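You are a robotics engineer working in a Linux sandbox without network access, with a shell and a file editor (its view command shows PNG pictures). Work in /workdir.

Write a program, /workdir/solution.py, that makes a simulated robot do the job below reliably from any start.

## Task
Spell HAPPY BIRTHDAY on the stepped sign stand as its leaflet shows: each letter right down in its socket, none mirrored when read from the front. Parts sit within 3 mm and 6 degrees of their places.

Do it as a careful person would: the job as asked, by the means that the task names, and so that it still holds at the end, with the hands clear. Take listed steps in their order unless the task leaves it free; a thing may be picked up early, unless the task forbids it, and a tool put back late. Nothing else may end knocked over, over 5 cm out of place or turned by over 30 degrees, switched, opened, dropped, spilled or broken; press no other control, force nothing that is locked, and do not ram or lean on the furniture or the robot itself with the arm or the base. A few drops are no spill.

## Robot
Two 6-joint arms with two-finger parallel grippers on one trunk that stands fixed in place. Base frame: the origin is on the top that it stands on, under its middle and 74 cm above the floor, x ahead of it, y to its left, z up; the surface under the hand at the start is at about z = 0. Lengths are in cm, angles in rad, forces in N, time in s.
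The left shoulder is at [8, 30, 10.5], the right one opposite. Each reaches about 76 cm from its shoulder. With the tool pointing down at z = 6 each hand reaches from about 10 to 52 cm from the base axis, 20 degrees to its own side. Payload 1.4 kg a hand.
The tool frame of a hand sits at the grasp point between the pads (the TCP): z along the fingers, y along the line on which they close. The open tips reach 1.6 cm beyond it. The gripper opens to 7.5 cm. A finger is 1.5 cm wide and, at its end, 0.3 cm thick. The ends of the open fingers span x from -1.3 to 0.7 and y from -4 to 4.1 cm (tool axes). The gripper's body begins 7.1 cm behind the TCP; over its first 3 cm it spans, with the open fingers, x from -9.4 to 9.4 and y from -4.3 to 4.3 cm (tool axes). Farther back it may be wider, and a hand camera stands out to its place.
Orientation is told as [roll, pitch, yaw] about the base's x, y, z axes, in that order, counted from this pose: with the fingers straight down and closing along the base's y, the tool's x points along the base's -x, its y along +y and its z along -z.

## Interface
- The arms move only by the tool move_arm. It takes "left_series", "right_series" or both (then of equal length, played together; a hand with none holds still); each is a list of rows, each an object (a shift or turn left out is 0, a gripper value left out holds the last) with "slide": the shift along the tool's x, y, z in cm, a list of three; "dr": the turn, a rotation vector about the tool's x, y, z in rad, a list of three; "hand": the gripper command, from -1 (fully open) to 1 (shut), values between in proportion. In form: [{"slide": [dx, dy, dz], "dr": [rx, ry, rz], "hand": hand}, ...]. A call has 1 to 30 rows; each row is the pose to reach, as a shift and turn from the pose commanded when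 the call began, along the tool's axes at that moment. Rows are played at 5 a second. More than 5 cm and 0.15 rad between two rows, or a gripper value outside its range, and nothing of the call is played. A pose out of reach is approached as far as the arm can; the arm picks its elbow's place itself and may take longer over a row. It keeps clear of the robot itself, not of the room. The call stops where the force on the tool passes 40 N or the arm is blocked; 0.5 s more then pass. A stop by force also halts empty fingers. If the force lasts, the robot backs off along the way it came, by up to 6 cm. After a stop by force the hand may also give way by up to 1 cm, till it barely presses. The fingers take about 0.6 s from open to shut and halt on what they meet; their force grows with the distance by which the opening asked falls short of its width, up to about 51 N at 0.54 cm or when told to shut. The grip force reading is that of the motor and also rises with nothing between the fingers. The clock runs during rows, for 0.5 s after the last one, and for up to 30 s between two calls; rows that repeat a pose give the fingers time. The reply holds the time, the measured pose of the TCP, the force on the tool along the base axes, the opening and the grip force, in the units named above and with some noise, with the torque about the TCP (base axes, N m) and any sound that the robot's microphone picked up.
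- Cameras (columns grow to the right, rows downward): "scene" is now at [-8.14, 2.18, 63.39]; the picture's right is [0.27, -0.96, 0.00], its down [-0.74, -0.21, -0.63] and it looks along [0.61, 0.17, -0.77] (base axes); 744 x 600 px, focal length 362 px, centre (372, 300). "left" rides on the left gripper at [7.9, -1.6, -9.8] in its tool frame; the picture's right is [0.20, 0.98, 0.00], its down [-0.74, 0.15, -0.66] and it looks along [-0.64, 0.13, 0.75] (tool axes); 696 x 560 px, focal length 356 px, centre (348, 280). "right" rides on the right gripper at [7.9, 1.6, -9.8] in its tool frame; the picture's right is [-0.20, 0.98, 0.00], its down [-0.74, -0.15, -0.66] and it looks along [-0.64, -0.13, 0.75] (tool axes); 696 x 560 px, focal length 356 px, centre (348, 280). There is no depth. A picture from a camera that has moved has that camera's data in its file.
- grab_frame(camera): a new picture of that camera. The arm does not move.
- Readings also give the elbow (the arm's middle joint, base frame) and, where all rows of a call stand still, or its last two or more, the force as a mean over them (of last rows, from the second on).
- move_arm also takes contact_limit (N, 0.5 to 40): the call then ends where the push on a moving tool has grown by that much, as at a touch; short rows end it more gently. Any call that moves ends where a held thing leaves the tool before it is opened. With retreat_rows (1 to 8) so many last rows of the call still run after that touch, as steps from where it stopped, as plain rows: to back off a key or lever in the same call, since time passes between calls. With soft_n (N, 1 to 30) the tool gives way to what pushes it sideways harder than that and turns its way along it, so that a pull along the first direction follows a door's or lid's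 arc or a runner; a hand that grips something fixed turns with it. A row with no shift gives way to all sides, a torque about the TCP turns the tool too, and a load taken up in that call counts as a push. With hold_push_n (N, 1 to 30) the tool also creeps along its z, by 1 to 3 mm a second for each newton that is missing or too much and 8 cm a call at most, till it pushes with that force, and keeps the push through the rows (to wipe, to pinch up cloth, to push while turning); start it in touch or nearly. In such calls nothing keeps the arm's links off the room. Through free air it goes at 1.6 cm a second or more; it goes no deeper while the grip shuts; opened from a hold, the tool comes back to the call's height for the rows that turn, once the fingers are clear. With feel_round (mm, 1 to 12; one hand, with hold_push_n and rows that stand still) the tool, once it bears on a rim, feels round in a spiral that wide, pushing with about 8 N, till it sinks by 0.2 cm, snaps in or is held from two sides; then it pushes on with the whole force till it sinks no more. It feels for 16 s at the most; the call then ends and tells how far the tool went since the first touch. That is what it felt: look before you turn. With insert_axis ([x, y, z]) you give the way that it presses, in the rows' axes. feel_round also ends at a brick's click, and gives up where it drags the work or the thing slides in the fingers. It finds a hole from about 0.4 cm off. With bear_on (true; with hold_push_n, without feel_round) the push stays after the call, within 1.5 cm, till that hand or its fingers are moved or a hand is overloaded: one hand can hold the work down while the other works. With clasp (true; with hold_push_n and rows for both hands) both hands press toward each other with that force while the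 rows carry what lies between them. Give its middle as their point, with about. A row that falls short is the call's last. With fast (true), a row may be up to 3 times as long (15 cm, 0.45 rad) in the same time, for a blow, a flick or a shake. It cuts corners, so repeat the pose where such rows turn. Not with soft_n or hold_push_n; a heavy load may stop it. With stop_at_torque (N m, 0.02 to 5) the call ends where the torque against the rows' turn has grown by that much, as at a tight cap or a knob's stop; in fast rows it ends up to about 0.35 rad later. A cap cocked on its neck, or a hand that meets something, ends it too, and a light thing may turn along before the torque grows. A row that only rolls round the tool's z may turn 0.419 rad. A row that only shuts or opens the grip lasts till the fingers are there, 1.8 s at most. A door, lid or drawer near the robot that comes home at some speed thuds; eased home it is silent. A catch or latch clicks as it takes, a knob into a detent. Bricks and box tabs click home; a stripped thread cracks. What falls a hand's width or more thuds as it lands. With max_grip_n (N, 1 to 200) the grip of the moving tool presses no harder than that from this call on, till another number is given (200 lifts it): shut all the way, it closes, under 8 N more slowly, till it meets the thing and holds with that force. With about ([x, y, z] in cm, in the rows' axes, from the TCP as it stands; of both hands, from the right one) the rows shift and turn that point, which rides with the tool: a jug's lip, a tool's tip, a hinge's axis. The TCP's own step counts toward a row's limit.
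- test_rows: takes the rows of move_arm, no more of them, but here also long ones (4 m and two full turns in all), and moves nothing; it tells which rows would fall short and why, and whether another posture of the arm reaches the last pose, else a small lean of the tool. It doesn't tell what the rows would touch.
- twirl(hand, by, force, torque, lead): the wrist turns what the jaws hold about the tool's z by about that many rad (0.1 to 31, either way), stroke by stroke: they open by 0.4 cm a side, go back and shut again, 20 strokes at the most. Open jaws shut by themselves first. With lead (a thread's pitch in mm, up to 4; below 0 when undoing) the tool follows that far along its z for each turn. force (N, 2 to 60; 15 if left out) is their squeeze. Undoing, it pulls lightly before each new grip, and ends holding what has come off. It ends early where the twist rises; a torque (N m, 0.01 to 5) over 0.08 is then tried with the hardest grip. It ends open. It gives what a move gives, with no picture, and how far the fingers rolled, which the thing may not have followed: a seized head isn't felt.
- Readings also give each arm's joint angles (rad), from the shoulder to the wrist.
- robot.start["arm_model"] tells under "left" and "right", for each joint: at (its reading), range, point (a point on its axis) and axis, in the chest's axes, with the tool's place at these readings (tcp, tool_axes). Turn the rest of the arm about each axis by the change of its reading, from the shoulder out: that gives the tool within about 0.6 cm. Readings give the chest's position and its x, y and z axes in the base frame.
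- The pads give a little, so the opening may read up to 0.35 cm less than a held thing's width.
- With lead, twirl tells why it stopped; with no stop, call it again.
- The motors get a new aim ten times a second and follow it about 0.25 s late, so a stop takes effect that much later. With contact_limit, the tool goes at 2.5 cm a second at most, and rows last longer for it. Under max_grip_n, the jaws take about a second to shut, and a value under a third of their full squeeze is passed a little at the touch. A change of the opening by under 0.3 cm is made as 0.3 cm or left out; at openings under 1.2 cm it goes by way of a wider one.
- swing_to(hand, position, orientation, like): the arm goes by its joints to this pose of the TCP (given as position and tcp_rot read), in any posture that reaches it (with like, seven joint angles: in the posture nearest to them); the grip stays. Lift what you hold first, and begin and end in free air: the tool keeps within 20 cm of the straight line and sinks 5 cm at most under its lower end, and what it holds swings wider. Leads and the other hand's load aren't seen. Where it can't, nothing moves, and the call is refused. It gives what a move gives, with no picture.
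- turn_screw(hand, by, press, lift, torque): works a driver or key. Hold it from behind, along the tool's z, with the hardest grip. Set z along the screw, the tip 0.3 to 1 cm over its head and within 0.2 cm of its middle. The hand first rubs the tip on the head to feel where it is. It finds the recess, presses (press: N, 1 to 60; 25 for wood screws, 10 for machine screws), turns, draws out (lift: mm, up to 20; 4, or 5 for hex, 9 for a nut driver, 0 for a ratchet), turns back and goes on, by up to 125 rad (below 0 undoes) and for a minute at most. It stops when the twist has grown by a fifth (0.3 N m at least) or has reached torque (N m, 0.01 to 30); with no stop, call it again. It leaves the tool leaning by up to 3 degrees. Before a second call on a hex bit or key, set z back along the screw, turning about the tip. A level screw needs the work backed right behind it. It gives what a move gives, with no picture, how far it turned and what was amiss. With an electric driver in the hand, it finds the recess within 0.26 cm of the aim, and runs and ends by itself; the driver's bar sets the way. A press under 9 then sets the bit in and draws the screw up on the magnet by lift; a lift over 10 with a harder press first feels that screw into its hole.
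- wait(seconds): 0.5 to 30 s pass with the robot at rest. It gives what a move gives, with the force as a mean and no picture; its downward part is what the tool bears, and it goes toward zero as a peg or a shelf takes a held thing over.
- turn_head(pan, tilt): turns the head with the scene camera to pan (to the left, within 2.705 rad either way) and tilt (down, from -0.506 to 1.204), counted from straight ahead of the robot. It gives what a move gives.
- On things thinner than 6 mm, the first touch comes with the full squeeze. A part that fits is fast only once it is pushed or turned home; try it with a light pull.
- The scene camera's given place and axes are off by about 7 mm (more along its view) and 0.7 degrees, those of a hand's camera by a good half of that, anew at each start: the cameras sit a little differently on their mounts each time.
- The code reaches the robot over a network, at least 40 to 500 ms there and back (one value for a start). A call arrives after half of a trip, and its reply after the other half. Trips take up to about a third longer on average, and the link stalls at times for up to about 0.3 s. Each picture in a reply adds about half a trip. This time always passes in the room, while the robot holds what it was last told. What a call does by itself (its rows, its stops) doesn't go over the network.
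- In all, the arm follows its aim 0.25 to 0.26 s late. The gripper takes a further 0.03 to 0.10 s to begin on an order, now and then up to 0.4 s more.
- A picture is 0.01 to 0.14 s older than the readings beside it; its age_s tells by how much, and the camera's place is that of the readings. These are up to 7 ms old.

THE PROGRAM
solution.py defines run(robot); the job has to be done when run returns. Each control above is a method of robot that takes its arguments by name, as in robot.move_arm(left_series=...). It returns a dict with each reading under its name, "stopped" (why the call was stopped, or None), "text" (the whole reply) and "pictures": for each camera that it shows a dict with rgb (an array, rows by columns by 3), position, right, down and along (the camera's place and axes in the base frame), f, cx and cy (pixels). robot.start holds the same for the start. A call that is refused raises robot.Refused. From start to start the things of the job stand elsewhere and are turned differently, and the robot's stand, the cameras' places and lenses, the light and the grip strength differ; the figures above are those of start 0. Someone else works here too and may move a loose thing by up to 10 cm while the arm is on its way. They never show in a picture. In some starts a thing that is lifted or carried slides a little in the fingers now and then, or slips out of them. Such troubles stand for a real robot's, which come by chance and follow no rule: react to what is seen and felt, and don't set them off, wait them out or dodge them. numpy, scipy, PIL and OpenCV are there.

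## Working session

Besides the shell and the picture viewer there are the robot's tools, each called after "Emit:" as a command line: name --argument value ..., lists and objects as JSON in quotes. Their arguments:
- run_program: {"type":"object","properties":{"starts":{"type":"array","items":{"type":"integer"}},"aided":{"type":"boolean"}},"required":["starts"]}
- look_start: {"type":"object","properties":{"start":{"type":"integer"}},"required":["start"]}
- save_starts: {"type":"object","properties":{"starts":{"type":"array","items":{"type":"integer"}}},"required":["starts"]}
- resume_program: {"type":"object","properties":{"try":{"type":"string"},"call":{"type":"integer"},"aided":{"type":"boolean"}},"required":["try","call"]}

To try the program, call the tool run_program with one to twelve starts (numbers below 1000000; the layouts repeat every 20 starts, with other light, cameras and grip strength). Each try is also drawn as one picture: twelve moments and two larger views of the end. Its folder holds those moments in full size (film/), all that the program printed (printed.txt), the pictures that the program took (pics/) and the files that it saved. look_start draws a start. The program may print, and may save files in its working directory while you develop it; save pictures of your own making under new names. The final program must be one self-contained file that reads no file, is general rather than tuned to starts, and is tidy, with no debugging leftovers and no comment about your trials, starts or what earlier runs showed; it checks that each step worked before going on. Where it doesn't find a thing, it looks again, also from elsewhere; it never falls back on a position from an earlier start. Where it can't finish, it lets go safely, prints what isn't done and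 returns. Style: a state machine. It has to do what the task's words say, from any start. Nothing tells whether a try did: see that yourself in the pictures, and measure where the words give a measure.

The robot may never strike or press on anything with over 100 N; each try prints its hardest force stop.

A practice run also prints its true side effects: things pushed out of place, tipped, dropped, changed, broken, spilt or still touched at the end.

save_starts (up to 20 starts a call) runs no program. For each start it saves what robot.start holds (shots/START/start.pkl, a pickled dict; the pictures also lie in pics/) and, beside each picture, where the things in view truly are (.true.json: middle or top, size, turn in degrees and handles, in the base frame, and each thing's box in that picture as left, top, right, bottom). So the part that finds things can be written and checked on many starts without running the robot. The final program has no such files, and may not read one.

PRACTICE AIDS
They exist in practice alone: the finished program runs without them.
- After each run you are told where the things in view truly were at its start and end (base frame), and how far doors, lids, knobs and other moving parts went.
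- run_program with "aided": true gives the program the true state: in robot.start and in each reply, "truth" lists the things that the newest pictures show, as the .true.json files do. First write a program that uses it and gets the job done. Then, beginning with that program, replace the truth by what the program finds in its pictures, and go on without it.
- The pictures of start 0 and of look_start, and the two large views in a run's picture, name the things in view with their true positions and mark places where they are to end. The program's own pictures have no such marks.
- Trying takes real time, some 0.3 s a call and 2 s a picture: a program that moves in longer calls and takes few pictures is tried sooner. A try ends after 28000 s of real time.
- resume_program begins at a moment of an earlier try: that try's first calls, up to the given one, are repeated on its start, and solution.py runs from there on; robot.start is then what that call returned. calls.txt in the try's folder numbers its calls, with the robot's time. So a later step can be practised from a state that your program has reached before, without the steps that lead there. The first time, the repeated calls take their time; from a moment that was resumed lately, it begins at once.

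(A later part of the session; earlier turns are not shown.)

View /workdir/runs/051_start3004/film.png

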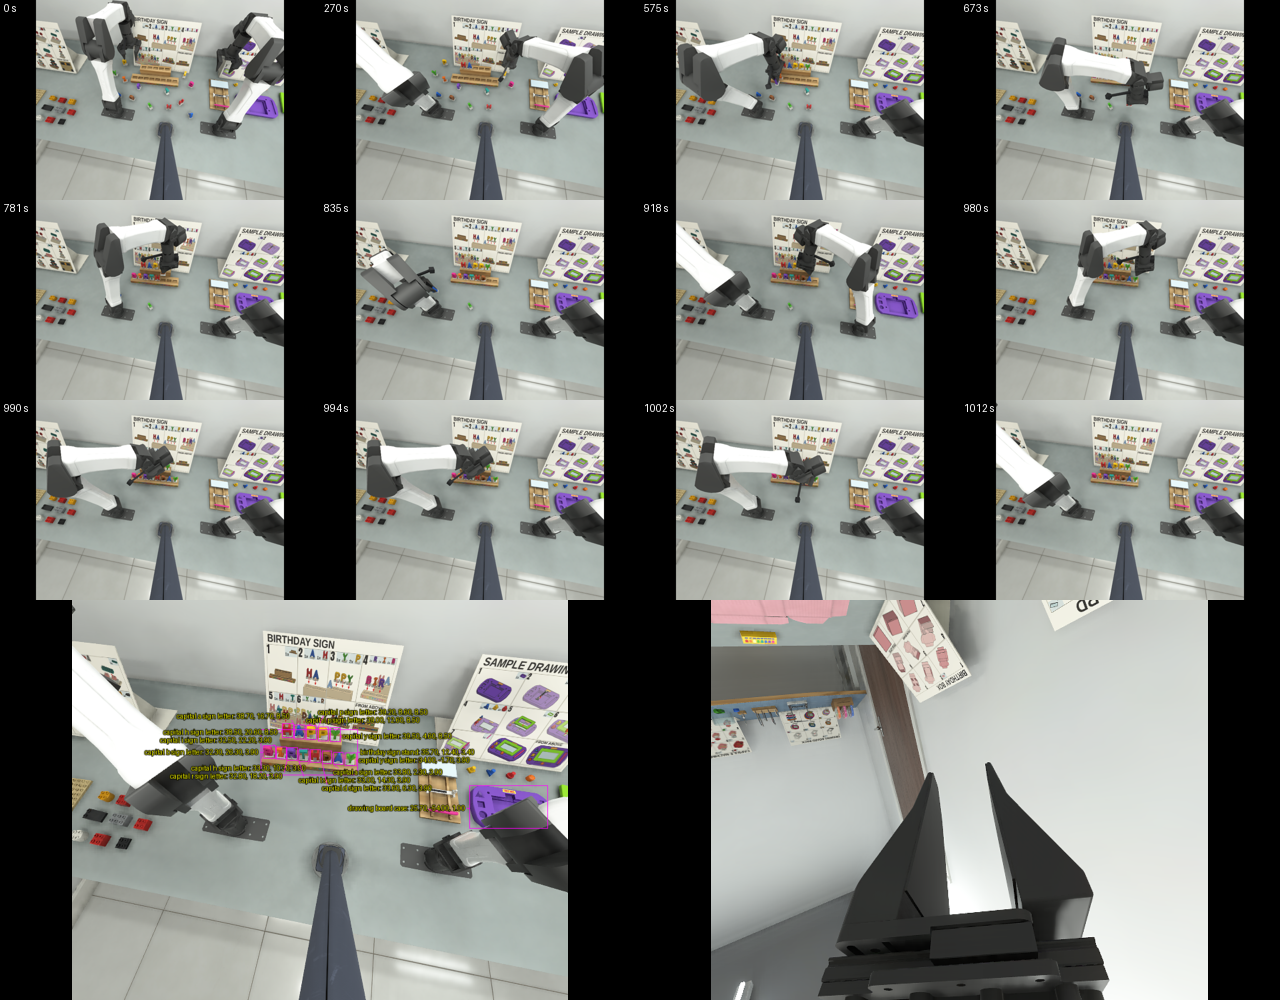

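```bash
cd /workdir; sed -n 1120,1640p solution.py
```

```text
    quality: float = 0.0    # how well it fitted the picture, 0 to 1
    lead: float = 0.0       # by how much better than when turned round
    range: float = 99.0     # how far off the camera was
    cover: float = 0.0      # how well its outline agreed with the colour, where that could be seen

    @property
    def upright(self):
        return self.pose[2, 2] > 0.97

    def resting(self):
        """The pose, set exactly on the table if the letter nearly rests there."""
        for rest in RESTS[self.kind]:
            flat = self.pose @ inverse(rest)
            if flat[2, 2] > 0.985 and flat[2, 3] < 0.6:
                return on_table(*flat[:2, 3], heading(flat)) @ rest
        return self.pose

    def update(self, seen):
        """Take over a new sighting, unless an earlier one from much nearer agrees with it."""
        length, angle = difference(self.kind, seen.pose, self.pose)
        if seen.range < 1.3 * self.range or length > 0.03 * seen.range or angle > 0.8:
            self.pose, self.range, self.quality = seen.pose, seen.range, seen.quality
        self.lead = seen.lead


def judge(view, kind, guess, others, spread=(1, 1, 0.15, 0.008, 0.008, 0.3), reaches=(8, 5, 3, 3)):
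    """Fit a letter from a guess at its pose, and tell how well it fits. The spread is in the table's axes."""
    level = shift(place(guess, 2.5 * Z))
    shape, own = LETTERS[kind], inverse(guess) @ level
    fit = fit_pose(shape, guess, [view], spread, reaches, others, [kind], pivot=own)
    letter = Letter(shape, fit.pose, kind)
    overlap, in_sight = Patch(view, kind, letter.middle, 4.5, others).overlap(fit.pose)
    letter.range = float(np.linalg.norm(letter.middle - view.eye))
    letter.quality = overlap * (0.5 + 0.5 * fit.share) * min(1, in_sight / 0.6)
    letter.cover = overlap * min(1, in_sight / 0.3)
    return letter


def with_lead(found):
    """The best of several fits of a letter, with its lead over those that are turned otherwise."""
    best = max(found, key=lambda letter: letter.quality)
    rivals = [letter.quality for letter in found if difference(best.kind, letter.pose, best.pose)[1] > 0.8]
    best.lead = best.quality - max(rivals, default=0)
    return best


def match_letter(view, kind, pixels, others, rests):
    """The letter that explains a patch of colour best, among the given ways of resting on the table."""
    height = np.mean([place(rest, 3 * Z)[2] for rest in rests])
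    point = view.at_height(pixels.mean(0), height)
    extent = np.ptp(pixels, axis=0).max() * view.depth(point) / view.focal
    patch = Patch(view, kind, point, np.clip(extent / 2 + 2.5, 5, 8), others)
    tries = []
    for rest, yaw in itertools.product(rests, np.arange(0, 2 * math.pi, math.pi / 12)):
        pose = turn(yaw * Z) @ rest
        tries.append(patch.slide(shift((point - place(pose, 3 * Z)) * [1, 1, 0]) @ pose))
    found = []
    for _, pose in sorted(tries, key=lambda each: -each[0]):
        if all(difference(kind, pose, other.pose)[1] > 0.4 for other in found):
            found.append(judge(view, kind, pose, others))
        if len(found) == 3:
            break
    best = max(found, key=lambda letter: letter.quality)
    if kind in ONE_WAY:
        found.append(judge(view, kind, patch.slide(best.pose @ turn(math.pi * Z))[1], others))
    return with_lead(found)


def match_upright(view, kind, pixels, others):
    """The letter that stands on the table at a patch of colour, or None. The I glows more than the D."""
    glow = np.median((view.saturation + 0.25 * view.value)[pixels[:, 1], pixels[:, 0]])
    if kind in 'ID' and (kind == 'I') != (glow > 0.95):
        return None
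    letter = match_letter(view, kind, pixels, others, RESTS[kind][:1])
    if GOOD < letter.quality < 0.95 and letter.range < 45:
        if letter.quality < match_letter(view, kind, pixels, others, RESTS[kind][1:]).quality - 0.03:
            return None
    return letter if letter.quality > GOOD else None


def match_fallen(patches, kind, guess, others):
    """The letter near a point, in any pose, that best explains a patch of colour in each of several views."""
    shape, views = LETTERS[kind], [view for view, _ in patches]
    rays = unit(np.array([view.rays(pixels.mean(0)) for view, pixels in patches]))
    across = np.eye(3) - rays[:, :, None] * rays[:, None]
    pull = np.einsum('nij,nj->i', across, [view.eye - guess for view in views])
    point = guess + np.linalg.solve(across.sum(0) + 0.01 * np.eye(3), pull)
    windows, middle = [Patch(view, kind, point, 5, others) for view in views], shift(3.1 * Z)

    def fit_from(pose):
        fit = fit_pose(shape, pose, views, np.repeat([1, 0.3], 3), (12, 8, 5, 3, 3), others, pivot=middle)
        overlap = np.mean([window.overlap(fit.pose)[0] for window in windows])
        distance = float(np.linalg.norm(point - views[0].eye))
        return Letter(shape, fit.pose, kind, overlap * (0.7 + 0.3 * fit.share), range=distance)

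    poses = [shift(point) @ turn(vector) @ inverse(middle) for vector in Rotation.random(2500, 0).as_rotvec()]
    poses.sort(key=lambda pose: -sum(window.slide(pose)[0] for window in windows))
    found = [fit_from(pose) for pose in poses[:24]]
    found.append(fit_from(max(found, key=lambda letter: letter.quality).pose @ turn(math.pi * Z)))
    best = with_lead(found)
    best.quality = np.mean([judge(view, kind, best.pose, others, np.repeat([0.3, 0.03], 3)).quality for view in views])
    return best


def in_sight(view, letter, others, share=0.65):
    """Whether most of a letter should show in the view."""
    glyph = letter.shape.solids[0]
    marks = np.vstack([np.insert(glyph.segments.mean(1), 1, 0, axis=1), glyph.bounds.corners])
    return view.shows(place(letter.pose, marks), others).mean() > share


def find_again(view, letter, others):
    """A known letter where it was, or close by. Doubt about its front is weighed anew."""
    patch = Patch(view, letter.kind, letter.middle, 5.5, others)

    def near(pose):
        return max((judge(view, letter.kind, guess, others) for guess in (pose, patch.slide(pose)[1])),
                   key=lambda each: each.quality)

    seen = near(letter.resting())
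    seen.lead = letter.lead
    if letter.kind in ONE_WAY and letter.lead < 2 * SURE and letter.upright:
        turned = near(letter.resting() @ turn(math.pi * Z))
        lead = letter.lead + seen.quality - turned.quality
        seen = seen if lead >= 0 else turned
        seen.lead = abs(lead)
    return seen


def likenesses(kind, pose):
    """The poses in which a letter looks the same as in this one."""
    return [pose] if kind in ONE_WAY else [pose, pose @ turn(math.pi * Z)]


def difference(kind, pose, other):
    """Distance of the middles and angle between two poses of a letter."""
    middle = shift(2.5 * Z)
    return min((gap(like @ middle, other @ middle) for like in likenesses(kind, pose)), key=lambda pair: pair[1])


def find_hold(view, letter, tool, hold, others, lifted):
    """How the tool holds a letter, given how it should. Once lifted, the letter may have slid down."""
    def fit_from(twist, spread, reaches=(6, 4, 3, 3)):
        guess = level @ from_twist(twist) @ inverse(level) @ pose
        return fit_pose(letter.shape, guess, [view], spread, reaches, others, pivot=inverse(pose) @ level, prior=pose)

    pose, level = tool @ inverse(hold), level_frame(tool)
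    kept = fit_from(np.zeros(6), [0.06, 0.1, 0.05, 0.015, 0.01, 0.015])
    if lifted:
        fits = [fit_from([0, 0, -drop, 0, lean, 0], [0.08, 0.1, 0.5, 0.01, 0.05, 0.01])
                for drop, lean in itertools.product((0.3, 0.6, 0.9, 1.3), (-0.12, 0, 0.12))]
        fits = [fit for fit in fits if fit.pose[2, 3] < pose[2, 3] and fit.hits > 1.15 * kept.hits + 5]
    else:
        fits = [fit_from([aside, 0, 0, 0, 0, 0], [0.5, 0.15, 0.06, 0.02, 0.01, 0.02], (9, 6, 4, 3, 3))
                for aside in (-0.7, -0.35, 0, 0.35, 0.7)]
    best = max([kept, *fits], key=lambda fit: fit.hits)
    return inverse(best.pose) @ tool


def colour_patches(view, bodies):
    """Kind, pixels and place of each patch of a letter's colour and size that none of the bodies explains."""
    taken = np.zeros(view.hue.shape, np.uint8)
    for letter in bodies + view.screens:
        if isinstance(letter, Letter) and view.depth(letter.middle) > 4:
            for piece in view.project(place(letter.pose, letter.shape.solids[0].pieces)).astype(np.int32):
                cv2.fillConvexPoly(taken, cv2.convexHull(piece), 1)
    free = 1 - cv2.dilate(taken, np.ones((5, 5)))
    stand, leaflet = (next(body for body in bodies if body.shape is shape) for shape in (STAND, LEAFLET))
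    for kind in LETTERS:
        for pixels in blobs(view.mask(kind) & free, 40):
            point = view.at_height(pixels.mean(0), 2.5)
            if not view.shows(point[None], [stand])[0] and (part := stand.cast(view.eye, point[None])[0]) < 1:
                point = view.eye + part * (point - view.eye) - 1.5 * unit(point - view.eye)
            area = len(pixels) * (view.depth(point) / view.focal) ** 2
            near = np.linalg.norm(point - view.eye) < 85 and np.linalg.norm(point - stand.middle) < 55
            if near and 2.0 < area < 45 and view.shows(point[None], [leaflet])[0]:
                yield kind, pixels, point


# ---------------------------------------------------------------- planning

# The strips beside the work and behind it, from the stand's first place, are left to whatever else is kept there.
OUTSKIRTS = Shape([box([43, 9, 0], [90, 40, 28]), box([-90, 9, 0], [-46, 40, 28])])
LETTER_HEIGHT = HIGH + STROKE
LETTER_BALLS = np.array([(x, y, z, 0) for x in (-1.6, 0, 1.6) for y in (-1, 0, 1) for z in (0, 1)]
                        + [(x, 0, z, 0.7) for x in (-0.8, 0.8) for z in (1.7, 3, 4.4)])
HAND_MARKS = np.array([(0, 0, -2), (-7, 0, -8), (7, 0, -10), (-4, 0, -12)])     # a hand, roughly, in the tool frame
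SIGHT_LINE = turn(0.4 * X)      # from a hand's camera to the middle of the picture above the fingers
SLANTS = (0.3, 0.6, 0.9)        # of that line from the vertical, when a hand looks at something
PARKED = np.array([-1.0, -0.35, 0.95, 1.35, math.pi / 2, 0.0])
ALOFT = ((-0.4, 1.7, 1.0), (-0.2, 1.2, 1.2), PARKED[1:4])       # shoulder, elbow and wrist with the hand held high
ROBOT_CIRCLES = [(HIP[0], HIP[1], 16), (HIP[0], -HIP[1], 16), (0, 0, 15)]       # no letter is left inside these
FAR_AWAY = shift(300 * X)       # for things that have not been found yet
DETOUR = 2.0                    # cost of setting a letter down and taking it anew


@dataclass(eq=False)
class Grip:
    """A way of holding a letter."""
    hold: np.ndarray        # pose of the tool in the letter's frame
    width: float            # of the letter between the pads
    cost: float
    skew: np.ndarray = field(default_factory=lambda: np.eye(4))     # how the closing fingers turn the letter

    @property
    def wide(self):
        """Opening with which the fingers come down round the letter, and let it go."""
        return round(self.width + 1.5 + 2.5 * gap(np.eye(4), self.skew)[1], 1)

    def matches(self, opening):
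        return 0.6 * self.width < opening < self.width + 0.4


def make_grips(by_faces, heights, leans, pad, cost, back=0.0):
    """Grips on the faces of the glyph or on the ends of the foot, from either side.

    The point pad (tool x, z) lies at those heights on the letter's axis, or by back short of it.
    The leans, in degrees, lower the camera's side.
    """
    grips, width = [], 2 * (HALF_THICK if by_faces else FOOT[0])
    for height, half, lean in itertools.product(heights, (0, math.pi), np.radians(leans)):
        hold = (turn((half + (0 if by_faces else math.pi / 2)) * Z) @ shift([-back * math.sin(lean), 0, height])
                @ turn(-lean * Y) @ DOWN @ shift([-pad[0], 0, -pad[1]]))
        if not by_faces and abs(lean) < 0.7:
            tips = place(hold, np.array([(x, 0, z) for x, z in (FINGER_FRONT[0], FINGER_BACK[0])]))
            hold = shift((0.25 - tips[:, 2].min()) * Z) @ hold
        grips.append(Grip(hold, width, cost + 0.3 * (height > 3.5) + min(2.5 * (lean - 0.2) ** 2, 1)))
    return grips


FACE_GRIPS = make_grips(True, (3.4, 3.9), (-20, -10, 0, 10, 20, 28, 36), (-0.3, 0), 0)
FOOT_GRIPS = make_grips(False, (0.6,), (-28, -14, 0, 14, 26, 36), (0, 1.2), 1)
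# For letters that have fallen over, or stand where the hand can only get at them aslant.
ODD_GRIPS = (make_grips(True, (2.6, 3.9), (-90, -70, -58, -48, -40, -30, 44, 52, 60, 70, 90), (-0.3, 0.7), 1)
             + make_grips(False, (0.8,), (-140, -110, -95, -80, -66, -58, -51, 51, 58, 66, 80, 95, 110, 140),
                          (-0.3, 1.2), 1, 0.35)
             + [replace(grip, cost=grip.cost + 1.5, skew=turn_about(3.9 * Z, skew))
                for grip in make_grips(True, (3.9,), (-36, -18, 0, 18, 36, 50), (-0.3, 0), 0)
                for skew in itertools.product((-0.25, 0, 0.25), [0], (-0.35, 0, 0.35)) if any(skew)])
# Tilts about an edge of the foot from which a letter that is let go drops back upright.
TILTS = [np.eye(4)] + [turn_about(way * edge, way * tilt) for way in (-1, 1)
                       for edge, tilt in ((-FOOT[1] * Y, 0.26 * X), (FOOT[0] * X, 0.2 * Y), (FOOT[0] * X, 0.4 * Y))]


@dataclass
class Station:
    """Poses of the tool from a letter, or its place, up to the gate in free air."""
    way: list
    cost: float

    @property
    def gate(self):
        return self.way[-1]


@dataclass
class Errand:
    """One letter taken by one arm to a seat, or to a spot on the table if seat is None."""
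    letter: Letter
    arm: Arm
    grip: Grip
    target: np.ndarray      # pose of the letter in the stand's frame
    seat: int
    cost: float
    tilt: np.ndarray = field(default_factory=lambda: np.eye(4))     # with which it is let go


def cheapest(errands):
    return min((errand for errand in errands if errand), key=lambda errand: errand.cost, default=None)


def spread_out(postures, count):
    """So many of the postures: a middling one, and then those that differ most."""
    chosen = []
    while len(chosen) < min(count, len(postures)):
        apart = cdist(postures, chosen).min(1) if chosen else -cdist(postures, [np.median(postures, axis=0)])
        chosen.append(postures[apart.argmax()])
    return chosen


class Room:
    """What is known to stand on the table, and where the arms can go among it."""

    def __init__(self, arms):
        self.arms = arms
        self.working = []       # the arms that are calibrated
        self.stand = Body(STAND, FAR_AWAY)
        self.leaflet = Body(LEAFLET, FAR_AWAY)
        self.home = FAR_AWAY    # where the stand was first found
        self.wary = False       # whether to keep clear of letters that may be on the stand unseen
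        self.slack = 0.0        # by how much the hands may come closer to things, where there is no other way
        self.loose = []         # letters that are not in their sockets and not in a hand
        self.seated = {}        # the others, by the number of their seat
        self.failures = Counter()   # by arm and grip, since the last success
        self.random = np.random.default_rng(0)

    def set_stand(self, pose):
        pose = on_table(*pose[:2, 3], heading(pose))
        for letter in self.seated.values():
            letter.pose = pose @ inverse(self.stand.pose) @ letter.pose
        self.stand.pose = pose

    def seat(self, number):
        return self.stand.pose @ SEATS[number][1]

    def bodies(self, but=None):
        return [body for body in (self.stand, self.leaflet, *self.seated.values(), *self.loose) if body is not but]

    def missing(self):
        kinds = [kind for number, (kind, _) in enumerate(SEATS) if number not in self.seated]
        for letter in self.loose:
            if letter.kind in kinds:
                kinds.remove(letter.kind)
        return kinds

    def margins(self, arm, postures, opening, hold=None, but=None, floor=0.0):
        """Free space of an arm with a letter held in that way: over a floor, among the things, and within the robot.

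        There is a row of these three for each posture.
        """
        postures = np.reshape(postures, (-1, 6))
        tools, points = arm.frames(postures)
        balls = hand_balls(arm.side, round(opening, 1))
        if hold is not None:
            balls = np.vstack([balls, place_balls(inverse(hold), LETTER_BALLS)])
        links, link_radii = link_balls(points)
        hand = np.einsum('nij,kj->nki', tools[:, :3, :3], balls[:, :3]) + tools[:, None, :3, 3]
        centres, radii = np.concatenate([hand, links], 1), np.concatenate([balls[:, 3], link_radii])
        free = centres[..., 2] - radii
        over = free[:, :len(balls)].min(1) - floor
        obstacles = [(Body(OUTSKIRTS, self.home), 0)]
        if self.wary:
            obstacles.append((Body(STAND, shift((LETTER_HEIGHT - 2) * Z) @ self.stand.pose), 0))
        obstacles += [(body, 1.2 if body is self.leaflet else 0.007 * getattr(body, 'range', 0))
                      for body in self.bodies(but)]
        for body, doubt in obstacles:
            near = np.linalg.norm(centres - body.middle, axis=2) - radii < body.shape.radius + 6
            if near.any():
                free[near] = np.minimum(free[near], body.distance(centres[near]) - radii[near.nonzero()[1]] - doubt)
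        own = self_clearance(hand, balls[:, 3], points, arm.base)
        own = np.minimum(np.maximum(0.4 * own, own - 1.0), outreach(postures) - 4)
        for other in self.arms:
            if other is not arm:
                tool, joints = other.frames(other.posture if floor else PARKED)
                theirs = np.vstack([link_balls(joints)[0], place(tool, HAND_MARKS)])
                apart = cdist(centres.reshape(-1, 3), theirs) - np.minimum(5.5 + 0.5 * np.arange(len(theirs)), 8)
                own = np.minimum(own, (apart.min(1).reshape(free.shape) - radii).min(1))
        unsure = 0 if arm in self.working else 2
        return np.column_stack([over - unsure, free.min(1) - unsure, own])

    def station(self, arm, pose, grip, but=None, least=0.08):
        """The way between free air and a letter at that pose, held by that grip; None if there is none."""
        way = arm.way_up(pose @ grip.hold)
        if len(way) < 4:
            return None
        postures = np.array([arm.aim(tool) for tool in way])
        if abs(np.diff(postures, axis=0)).max() > 0.5:
            return None
        tight = min(self.margins(arm, postures[:-1], width, but=but).min() for width in (grip.width, grip.wide))
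        least = min(least, 0.08 - self.slack) if least < 0.1 else least
        if tight < least or self.margins(arm, postures[-1], grip.wide, grip.hold, but).min() < least + 0.4:
            return None
        faults = (2 * (0.7 - tight), 3 * (0.25 - leeway(postures[0])), 5 * (BEND + 0.6 - postures[1, 2]),
                  gap(way[0], way[-1])[1], 10 * gap(pose @ grip.hold, way[1])[1], len(RISES) - len(way),
                  self.failures[arm, grip])
        return Station(way, np.maximum(faults, 0).sum())

    def pickups(self, letter, grips, but):
        """Each arm and grip by which a letter can be taken where it is, cheapest first."""
        stations = [(arm, grip, self.station(arm, letter.pose @ grip.skew, grip, but))
                    for arm, grip in itertools.product(self.working, grips)]
        return sorted(((arm, grip, grip.cost + station.cost) for arm, grip, station in stations if station),
                      key=lambda each: each[2])

    def deliveries(self, letter, number):
        """Each way of putting a letter into a seat, wherever it comes from."""
        errands, seat = [], SEATS[number][1]
        has_neighbour = number - 1 in self.seated and SEATS[number - 1][1][2, 3] == seat[2, 3]
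        for arm, grip, target in itertools.product(self.working, FACE_GRIPS, likenesses(letter.kind, seat)):
            station = self.station(arm, self.stand.pose @ target, grip, letter)
            if station:
                hidden = has_neighbour and (target @ grip.hold)[0, 0] < 0
                errands.append(Errand(letter, arm, grip, target, number, grip.cost + 1.5 * station.cost + 0.4 * hidden))
        return sorted(errands, key=lambda errand: errand.cost)

    def spots(self, letter, count=600):
        """Poses on free parts of the table, in the stand's frame, at which a letter could be left."""
        taken = np.array([(*other.middle[:2], 7) for other in self.loose if other is not letter] + ROBOT_CIRCLES)
        for x, y, yaw in self.random.uniform([-34, -25, 0], [34, 4, 2 * math.pi], (count, 3)):
            pose = self.home @ on_table(x, y, yaw)
            spot = inverse(self.stand.pose) @ pose
            is_free = (np.linalg.norm(taken[:, :2] - pose[:2, 3], axis=1) > taken[:, 2]).all()
            if is_free and (spot[1, 3] < -11 or abs(spot[0, 3]) > 23):
                yield spot

    def relay(self, letter, pickups, lying=False, onward=None, least=0.08):
        """An errand to a spot on the table; onward tells the cost of going on from a pose, or None if it can't."""
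        rests, tilts = (RESTS[letter.kind][1:5], TILTS[:1]) if lying else (RESTS[letter.kind][:1], TILTS)
        ways = []
        for (arm, grip, cost), rest, tilt in itertools.product(pickups, rests, tilts):
            balls = hand_balls(arm.side, grip.wide)
            above = (place(rest @ tilt @ grip.hold, balls[:, :3])[:, 2] - balls[:, 3]).min()
            if above > min(least, 0.08):
                ways.append((cost + 4 * gap(TILTS[0], tilt)[1] + 2 * max(0.7 - above, 0), arm, grip, rest, tilt))
        ways.sort(key=lambda way: way[0])
        errands = []
        for spot in self.spots(letter):
            for cost, arm, grip, rest, tilt in ways[:12]:
                station = self.station(arm, self.stand.pose @ spot @ rest @ tilt, grip, letter, least)
                if station:
                    further = onward(self.stand.pose @ spot @ rest) if onward else 0.0
                    if further is not None:
                        total = DETOUR + cost + station.cost + further
                        errands.append(Errand(letter, arm, grip, spot @ rest, None, total, tilt))
                    break
            if len(errands) == 8:
                break
        return cheapest(errands)

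    def plan(self, letter, number):
        """The first errand on a letter's way to its seat, or None."""
        def cost_to_seat(pose):
            stations = ((errand, self.station(errand.arm, pose, errand.grip, letter, least=0.6))
                        for errand in deliveries[:16])
            return next((errand.cost + station.cost for errand, station in stations if station), None)

        def cost_to_raise(pose):
            steep = [grip for grip in ODD_GRIPS if 0.5 < -grip.hold[2, 2] < 0.7 and grip.wide < grip.width + 1.6]
            return next((cost for _, _, cost in self.pickups(replace(letter, pose=pose), steep, letter)), None)

        deliveries = self.deliveries(letter, number)
        if not deliveries:
            return None
        pickups = self.pickups(letter, FACE_GRIPS + FOOT_GRIPS, letter)
        direct = cheapest(replace(errand, cost=errand.cost + cost - grip.cost) for errand in deliveries
                          for arm, grip, cost in pickups if errand.arm is arm and errand.grip is grip)
        if direct and direct.cost < deliveries[0].cost + DETOUR:
            return direct
        if not pickups or pickups[0][2] > 2:
            pickups += self.pickups(letter, ODD_GRIPS, letter)
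        best = cheapest([direct, self.relay(letter, pickups, onward=cost_to_seat)])
        if best is None and letter.upright:
            best = self.relay(letter, pickups)
        return best or self.relay(letter, pickups, lying=True, onward=cost_to_raise)

    def make_room(self, point, reach=14, but=None):
        """An errand that takes the nearest letter that can be taken away from a point, or None."""
        near = [(np.linalg.norm(letter.middle - point), letter) for letter in self.loose if letter is not but]
        for distance, letter in sorted(near, key=lambda pair: pair[0]):
            if distance < reach:
                pickups = self.pickups(letter, FACE_GRIPS + FOOT_GRIPS + ODD_GRIPS, letter)
                errand = self.relay(letter, pickups, not letter.upright,
                                    lambda pose: 0.0 if np.linalg.norm(pose[:3, 3] - point) > 16 else None)
                if errand:
                    return errand
        return None

    def route(self, arm, goal, opening, hold=None):
        """Postures to sweep through, on a way to the goal that keeps clear of everything and above the letters."""
        start = arm.command
        ends = arm.frames(np.array([start, goal]))[0][:, :3, 3]
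        room = self.margins(arm, [start, goal], opening, hold, floor=LETTER_HEIGHT)

        def is_free(way, wanted):
            for first, second in zip(way, way[1:]):
                postures = np.linspace(first, second, int(abs(second - first).max() / 0.035) + 3)
                away = np.linalg.norm(arm.frames(postures)[0][:, None, :3, 3] - ends, axis=2, keepdims=True)
                needed = np.minimum(wanted, (room - 0.1 + 0.15 * np.maximum(away - 1, 0)).min(1))
                if (self.margins(arm, postures, opening, hold, floor=LETTER_HEIGHT) < needed).any():
                    return False
            return True

        lifts = [np.array([0, -back, fold, 0, 0, 0]) for back, fold in ((0.12, 0), (0.25, 0), (0.4, 0.15), (0.7, 0.3))]
        detours = [[]] + [[(start + goal) / 2 + 1.3 * lift] for lift in lifts[:2]]
        detours += [[start + first, goal + second] for first, second in itertools.product(lifts, repeat=2)]
        detours += [[np.r_[end[0], aloft, end[4:]] for end in (start, goal)] for aloft in ALOFT]
        for _ in range(120):
            parts = np.sort(self.random.random(2))
            detours.append([start + part * (goal - start) + self.random.normal([0, -0.35, 0, 0, 0, 0], 0.3)
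                            for part in parts])
        for wanted in (2.0, 1.0):
            for detour in detours:
                detour = [np.clip(via, LOWEST + 0.2, HIGHEST - 0.2) for via in detour]
                if is_free([start, *detour, goal], wanted):
                    return [*detour, goal]
        raise Halted('no free way')

    def viewpoints(self, arm, target, distances, slants=SLANTS):
        """Postures, with ample free space round the arm, in which its camera looks at the target."""
        postures, back = [], inverse(arm.mount @ SIGHT_LINE)
        for bearing, slant, roll in itertools.product(np.arange(12) * math.pi / 6, slants, np.arange(8) * math.pi / 4):
            sight = shift(target) @ turn(bearing * Z) @ turn((math.pi - slant) * X) @ turn(roll * Z)
            postures += [arm.aim(sight @ shift(-distance * Z) @ back, 0.12) for distance in distances]
        postures = np.array([posture for posture in postures if posture is not None]).reshape(-1, 6)
        if not len(postures):
            return postures
        return postures[(self.margins(arm, postures, FULL_OPENING) > [LETTER_HEIGHT + 1.5, 3, 3]).all(1)]


# ---------------------------------------------------------------- the job

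SUNK = 0.25         # a letter that stands less high than this over its seat is in its socket
PRESS = 1.0         # how far below the seat the soft arm is sent, to press a letter home
# Places round the aim, along and across the pads, at which a letter is pressed down until it sinks.
PROBES = ((0, 0), (-0.2, 0), (0.2, 0), (0, 0.2), (0, -0.2), (-0.3, 0.2), (0.3, -0.2), (-0.3, -0.2), (0.3, 0.2))
GRIP_HEIGHT = 3.4   # of the TCP over the sole of a letter that is held by its faces
PATIENCE = 30       # errands and setbacks allowed for each letter
# Places round the stand, in its frame, at which the hands look for letters.
SEARCH_SPOTS = ((-28, -12), (-30, 4), (-14, -22), (28, -12), (30, 6), (0, -16), (14, -22), (-38, -20), (-40, -4),
                (40, -8), (0, 0), (-14, 8), (14, 8), (0, -30), (30, -26), (-28, -30), (-34, 16), (34, 18))
HEAD_TURNS = tuple((pan, tilt) for tilt in (0.9, 0.7) for pan in (0.0, 0.5, -0.5))


class Moved(Exception):
    """The stand is not where it was."""


class Job:
    """The state machine. Each state is a method that returns the next state, or None at the end."""

    def __init__(self, robot):
```

Emit:
run_program --starts '[3016,3017,3018,3019]'

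```text
start 3016: the program ran to its end; ended at 1070 s after 583 calls; force stops 0; side effects: none; picture: runs/053_start3016/film.png
truly, at the start (base frame, cm): birthday sign stand middle [40.8, 13.0, 3.4], turned -91.0 degrees; capital h sign letter middle [30.1, -10.6, 2.5], turned -96.0 degrees; capital a sign letter middle [25.6, 37.6, 2.5], turned 56.0 degrees; capital p sign letter middle [34.5, -17.7, 2.5], turned 88.0 degrees; capital p sign letter middle [50.8, 35.9, 2.5], turned -31.0 degrees; capital y sign letter middle [22.2, 22.9, 2.5], turned -177.0 degrees; capital b sign letter middle [37.1, -8.3, 2.5], turned -96.0 degrees; capital i sign letter middle [34.5, 33.7, 2.5], turned 121.0 degrees; capital r sign letter middle [25.0, 12.1, 2.5], turned 130.0 degrees; capital t sign letter middle [31.0, -2.9, 2.5], turned -96.0 degrees; capital h sign letter middle [46.8, -19.3, 2.5], turned -89.0 degrees; capital d sign letter middle [22.6, 32.0, 2.5], turned 12.0 degrees; capital a sign letter middle [23.0, -12.1, 2.5], turned -179.0 degrees; capital y sign letter middle [36.7, 43.4, 2.5], turned -44.0 degrees; screen panel middle [42.0, -32.0, 2.0], turned -90.0 degrees; eraser bar middle [33.0, -32.0, 2.8], turned 0.0 degrees
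truly, at the end (base frame, cm): birthday sign stand middle [40.8, 13.0, 3.4], turned -91.0 degrees; capital h sign letter middle [44.2, 20.9, 8.5], turned -91.0 degrees; capital a sign letter middle [44.2, 16.9, 8.5], turned -91.0 degrees; capital p sign letter middle [44.0, 8.9, 8.5], turned -91.0 degrees; capital p sign letter middle [44.1, 13.0, 8.5], turned -91.0 degrees; capital y sign letter middle [43.9, 4.9, 8.5], turned 89.0 degrees; capital b sign letter middle [38.5, 27.0, 3.9], turned -91.0 degrees; capital i sign letter middle [38.5, 23.0, 3.9], turned -91.0 degrees; capital r sign letter middle [38.4, 19.0, 3.9], turned -91.0 degrees; capital t sign letter middle [38.3, 15.0, 3.9], turned -91.0 degrees; capital h sign letter middle [38.2, 11.1, 3.9], turned 89.0 degrees; capital d sign letter middle [38.2, 7.1, 3.9], turned -91.0 degrees; capital a sign letter middle [38.1, 3.1, 3.9], turned -91.0 degrees; capital y sign letter middle [38.0, -0.9, 3.9], turned -92.0 degrees
HAPPY BIRTHDAY stands on the sign.

start 3017: the program ran to its end; ended at 905 s after 561 calls; force stops 0; side effects: none; picture: runs/053_start3017/film.png
truly, at the start (base frame, cm): birthday sign stand middle [42.4, 13.2, 3.4], turned -91.0 degrees; capital h sign letter middle [17.4, 4.9, 2.5], turned -54.0 degrees; capital a sign letter middle [22.4, 35.0, 2.5], turned 68.0 degrees; capital p sign letter middle [40.2, -15.6, 2.5], turned -64.0 degrees; capital p sign letter middle [44.6, 36.5, 2.5], turned -44.0 degrees; capital y sign letter middle [33.1, 25.4, 2.5], turned 80.0 degrees; capital b sign letter middle [39.7, -8.9, 2.5], turned -123.0 degrees; capital i sign letter middle [36.3, 36.4, 2.5], turned 113.0 degrees; capital r sign letter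 middle [30.5, 11.3, 2.5], turned 162.0 degrees; capital t sign letter middle [27.7, 2.5, 2.5], turned 152.0 degrees; capital h sign letter middle [43.0, -21.3, 2.5], turned -96.0 degrees; capital d sign letter middle [19.5, 18.4, 2.5], turned 68.0 degrees; capital a sign letter middle [31.3, -5.6, 2.5], turned 143.0 degrees; capital y sign letter middle [45.5, 42.9, 2.5], turned 71.0 degrees; eraser bar middle [38.0, -32.0, 2.8], turned 0.0 degrees; parts rest middle [40.0, -32.0, 1.0], turned -90.0 degrees
truly, at the end (base frame, cm): birthday sign stand middle [42.4, 13.2, 3.4], turned -91.0 degrees; capital h sign letter middle [45.8, 21.1, 8.5], turned -90.0 degrees; capital a sign letter middle [39.7, 3.2, 3.9], turned -90.0 degrees; capital p sign letter middle [45.6, 9.1, 8.5], turned -91.0 degrees; capital p sign letter middle [45.7, 13.1, 8.5], turned -91.0 degrees; capital y sign letter middle [45.6, 5.1, 8.5], turned 89.0 degrees; capital b sign letter middle [40.2, 27.2, 3.9], turned -90.0 degrees; capital i sign letter middle [40.1, 23.2, 3.9], turned 89.0 degrees; capital r sign letter middle [40.0, 19.2, 3.9], turned -91.0 degrees; capital t sign letter middle [39.9, 15.2, 3.9], turned 89.0 degrees; capital h sign letter middle [39.9, 11.2, 3.9], turned -91.0 degrees; capital d sign letter middle [39.8, 7.2, 3.9], turned -91.0 degrees; capital a sign letter middle [45.8, 17.1, 8.5], turned 89.0 degrees; capital y sign letter middle [39.7, -0.8, 3.9], turned -91.0 degrees
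HAPPY BIRTHDAY stands on the sign.

start 3018: the program ran to its end; ended at 1047 s after 588 calls; force stops 0; side effects: none; picture: runs/053_start3018/film.png
truly, at the start (base frame, cm): birthday sign stand middle [42.1, 20.3, 3.4], turned -92.0 degrees; capital h sign letter middle [20.9, 6.9, 2.5], turned -69.0 degrees; capital a sign letter middle [33.9, 50.1, 2.5], turned 92.0 degrees; capital p sign letter middle [44.2, -3.8, 2.5], turned 168.0 degrees; capital p sign letter middle [43.8, 44.4, 2.5], turned -94.0 degrees; capital y sign letter middle [26.4, 31.2, 2.5], turned 23.0 degrees; capital b sign letter middle [27.4, 9.7, 2.5], turned -72.0 degrees; capital i sign letter middle [38.4, 43.9, 2.5], turned 86.0 degrees; capital r sign letter middle [26.0, 19.7, 2.5], turned -1.0 degrees; capital t sign letter middle [32.0, 10.1, 2.5], turned -7.0 degrees; capital h sign letter middle [47.4, -9.7, 2.5], turned 157.0 degrees; capital d sign letter middle [25.9, 26.4, 2.5], turned 156.0 degrees; capital a sign letter middle [37.9, -10.4, 2.5], turned 179.0 degrees; eraser bar middle [38.0, -22.0, 2.8], turned 0.0 degrees; parts rest middle [40.0, -22.0, 1.0], turned -90.0 degrees; screen panel middle [47.0, -22.0, 2.0], turned -90.0 degrees
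truly, at the end (base frame, cm): birthday sign stand middle [42.1, 20.3, 3.4], turned -92.0 degrees; capital h sign letter middle [45.7, 28.2, 8.5], turned -92.0 degrees; capital a sign letter middle [45.6, 24.2, 8.5], turned -92.0 degrees; capital p sign letter middle [45.2, 16.2, 8.5], turned -93.0 degrees; capital p sign letter middle [45.4, 20.2, 8.5], turned -93.0 degrees; capital y sign letter middle [39.0, 6.4, 3.9], turned -92.0 degrees; capital b sign letter middle [40.2, 34.4, 3.9], turned -92.0 degrees; capital i sign letter middle [40.0, 30.4, 3.9], turned 88.0 degrees; capital r sign letter middle [39.8, 26.4, 3.9], turned -92.0 degrees; capital t sign letter middle [39.7, 22.4, 3.9], turned 86.0 degrees; capital h sign letter middle [39.5, 18.4, 3.9], turned 88.0 degrees; capital d sign letter middle [39.3, 14.4, 3.9], turned -92.0 degrees; capital a sign letter middle [39.2, 10.4, 3.9], turned -93.0 degrees; capital y sign letter middle [45.0, 12.2, 8.5], turned -92.0 degrees
HAPPY BIRTHDAY stands on the sign.

start 3019: the program ran to its end; ended at 1101 s after 624 calls; force stops 0; side effects: none; picture: runs/053_start3019/film.png
truly, at the start (base frame, cm): birthday sign stand middle [43.5, 23.2, 3.4], turned -94.0 degrees; capital h sign letter middle [32.8, 1.5, 2.5], turned -44.0 degrees; capital a sign letter middle [31.0, 45.6, 2.5], turned -66.0 degrees; capital p sign letter middle [41.9, -6.2, 2.5], turned -159.0 degrees; capital p sign letter middle [49.7, 44.7, 2.5], turned -49.0 degrees; capital y sign letter middle [30.0, 30.8, 2.5], turned 17.0 degrees; capital b sign letter middle [42.7, -0.8, 2.5], turned -133.0 degrees; capital i sign letter middle [42.5, 45.8, 2.5], turned 83.0 degrees; capital r sign letter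 middle [27.0, 19.9, 2.5], turned -60.0 degrees; capital t sign letter middle [24.5, 14.5, 2.5], turned -112.0 degrees; capital h sign letter middle [41.4, -11.0, 2.5], turned -81.0 degrees; capital d sign letter middle [23.8, 39.4, 2.5], turned -55.0 degrees; capital a sign letter middle [31.6, 6.9, 2.5], turned 148.0 degrees; capital y sign letter middle [45.4, 52.3, 2.5], turned -83.0 degrees; eraser bar middle [38.0, -22.0, 2.8], turned 0.0 degrees; parts rest middle [40.0, -22.0, 1.0], turned -90.0 degrees
truly, at the end (base frame, cm): birthday sign stand middle [43.5, 23.2, 3.4], turned -94.0 degrees; capital h sign letter middle [47.3, 31.0, 8.5], turned 87.0 degrees; capital a sign letter middle [47.0, 27.0, 8.5], turned 87.0 degrees; capital p sign letter middle [46.5, 19.0, 8.5], turned -93.0 degrees; capital p sign letter middle [46.8, 23.0, 8.5], turned -94.0 degrees; capital y sign letter middle [40.1, 9.4, 3.9], turned -94.0 degrees; capital b sign letter middle [41.9, 37.3, 3.9], turned -94.0 degrees; capital i sign letter middle [41.6, 33.3, 3.9], turned 86.0 degrees; capital r sign letter middle [41.3, 29.4, 3.9], turned -94.0 degrees; capital t sign letter middle [41.1, 25.3, 3.9], turned -94.0 degrees; capital h sign letter middle [40.9, 21.4, 3.9], turned -93.0 degrees; capital d sign letter middle [40.6, 17.4, 3.9], turned -94.0 degrees; capital a sign letter middle [40.4, 13.4, 3.9], turned -94.0 degrees; capital y sign letter middle [46.2, 15.0, 8.5], turned 86.0 degrees
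HAPPY BIRTHDAY stands on the sign.
```

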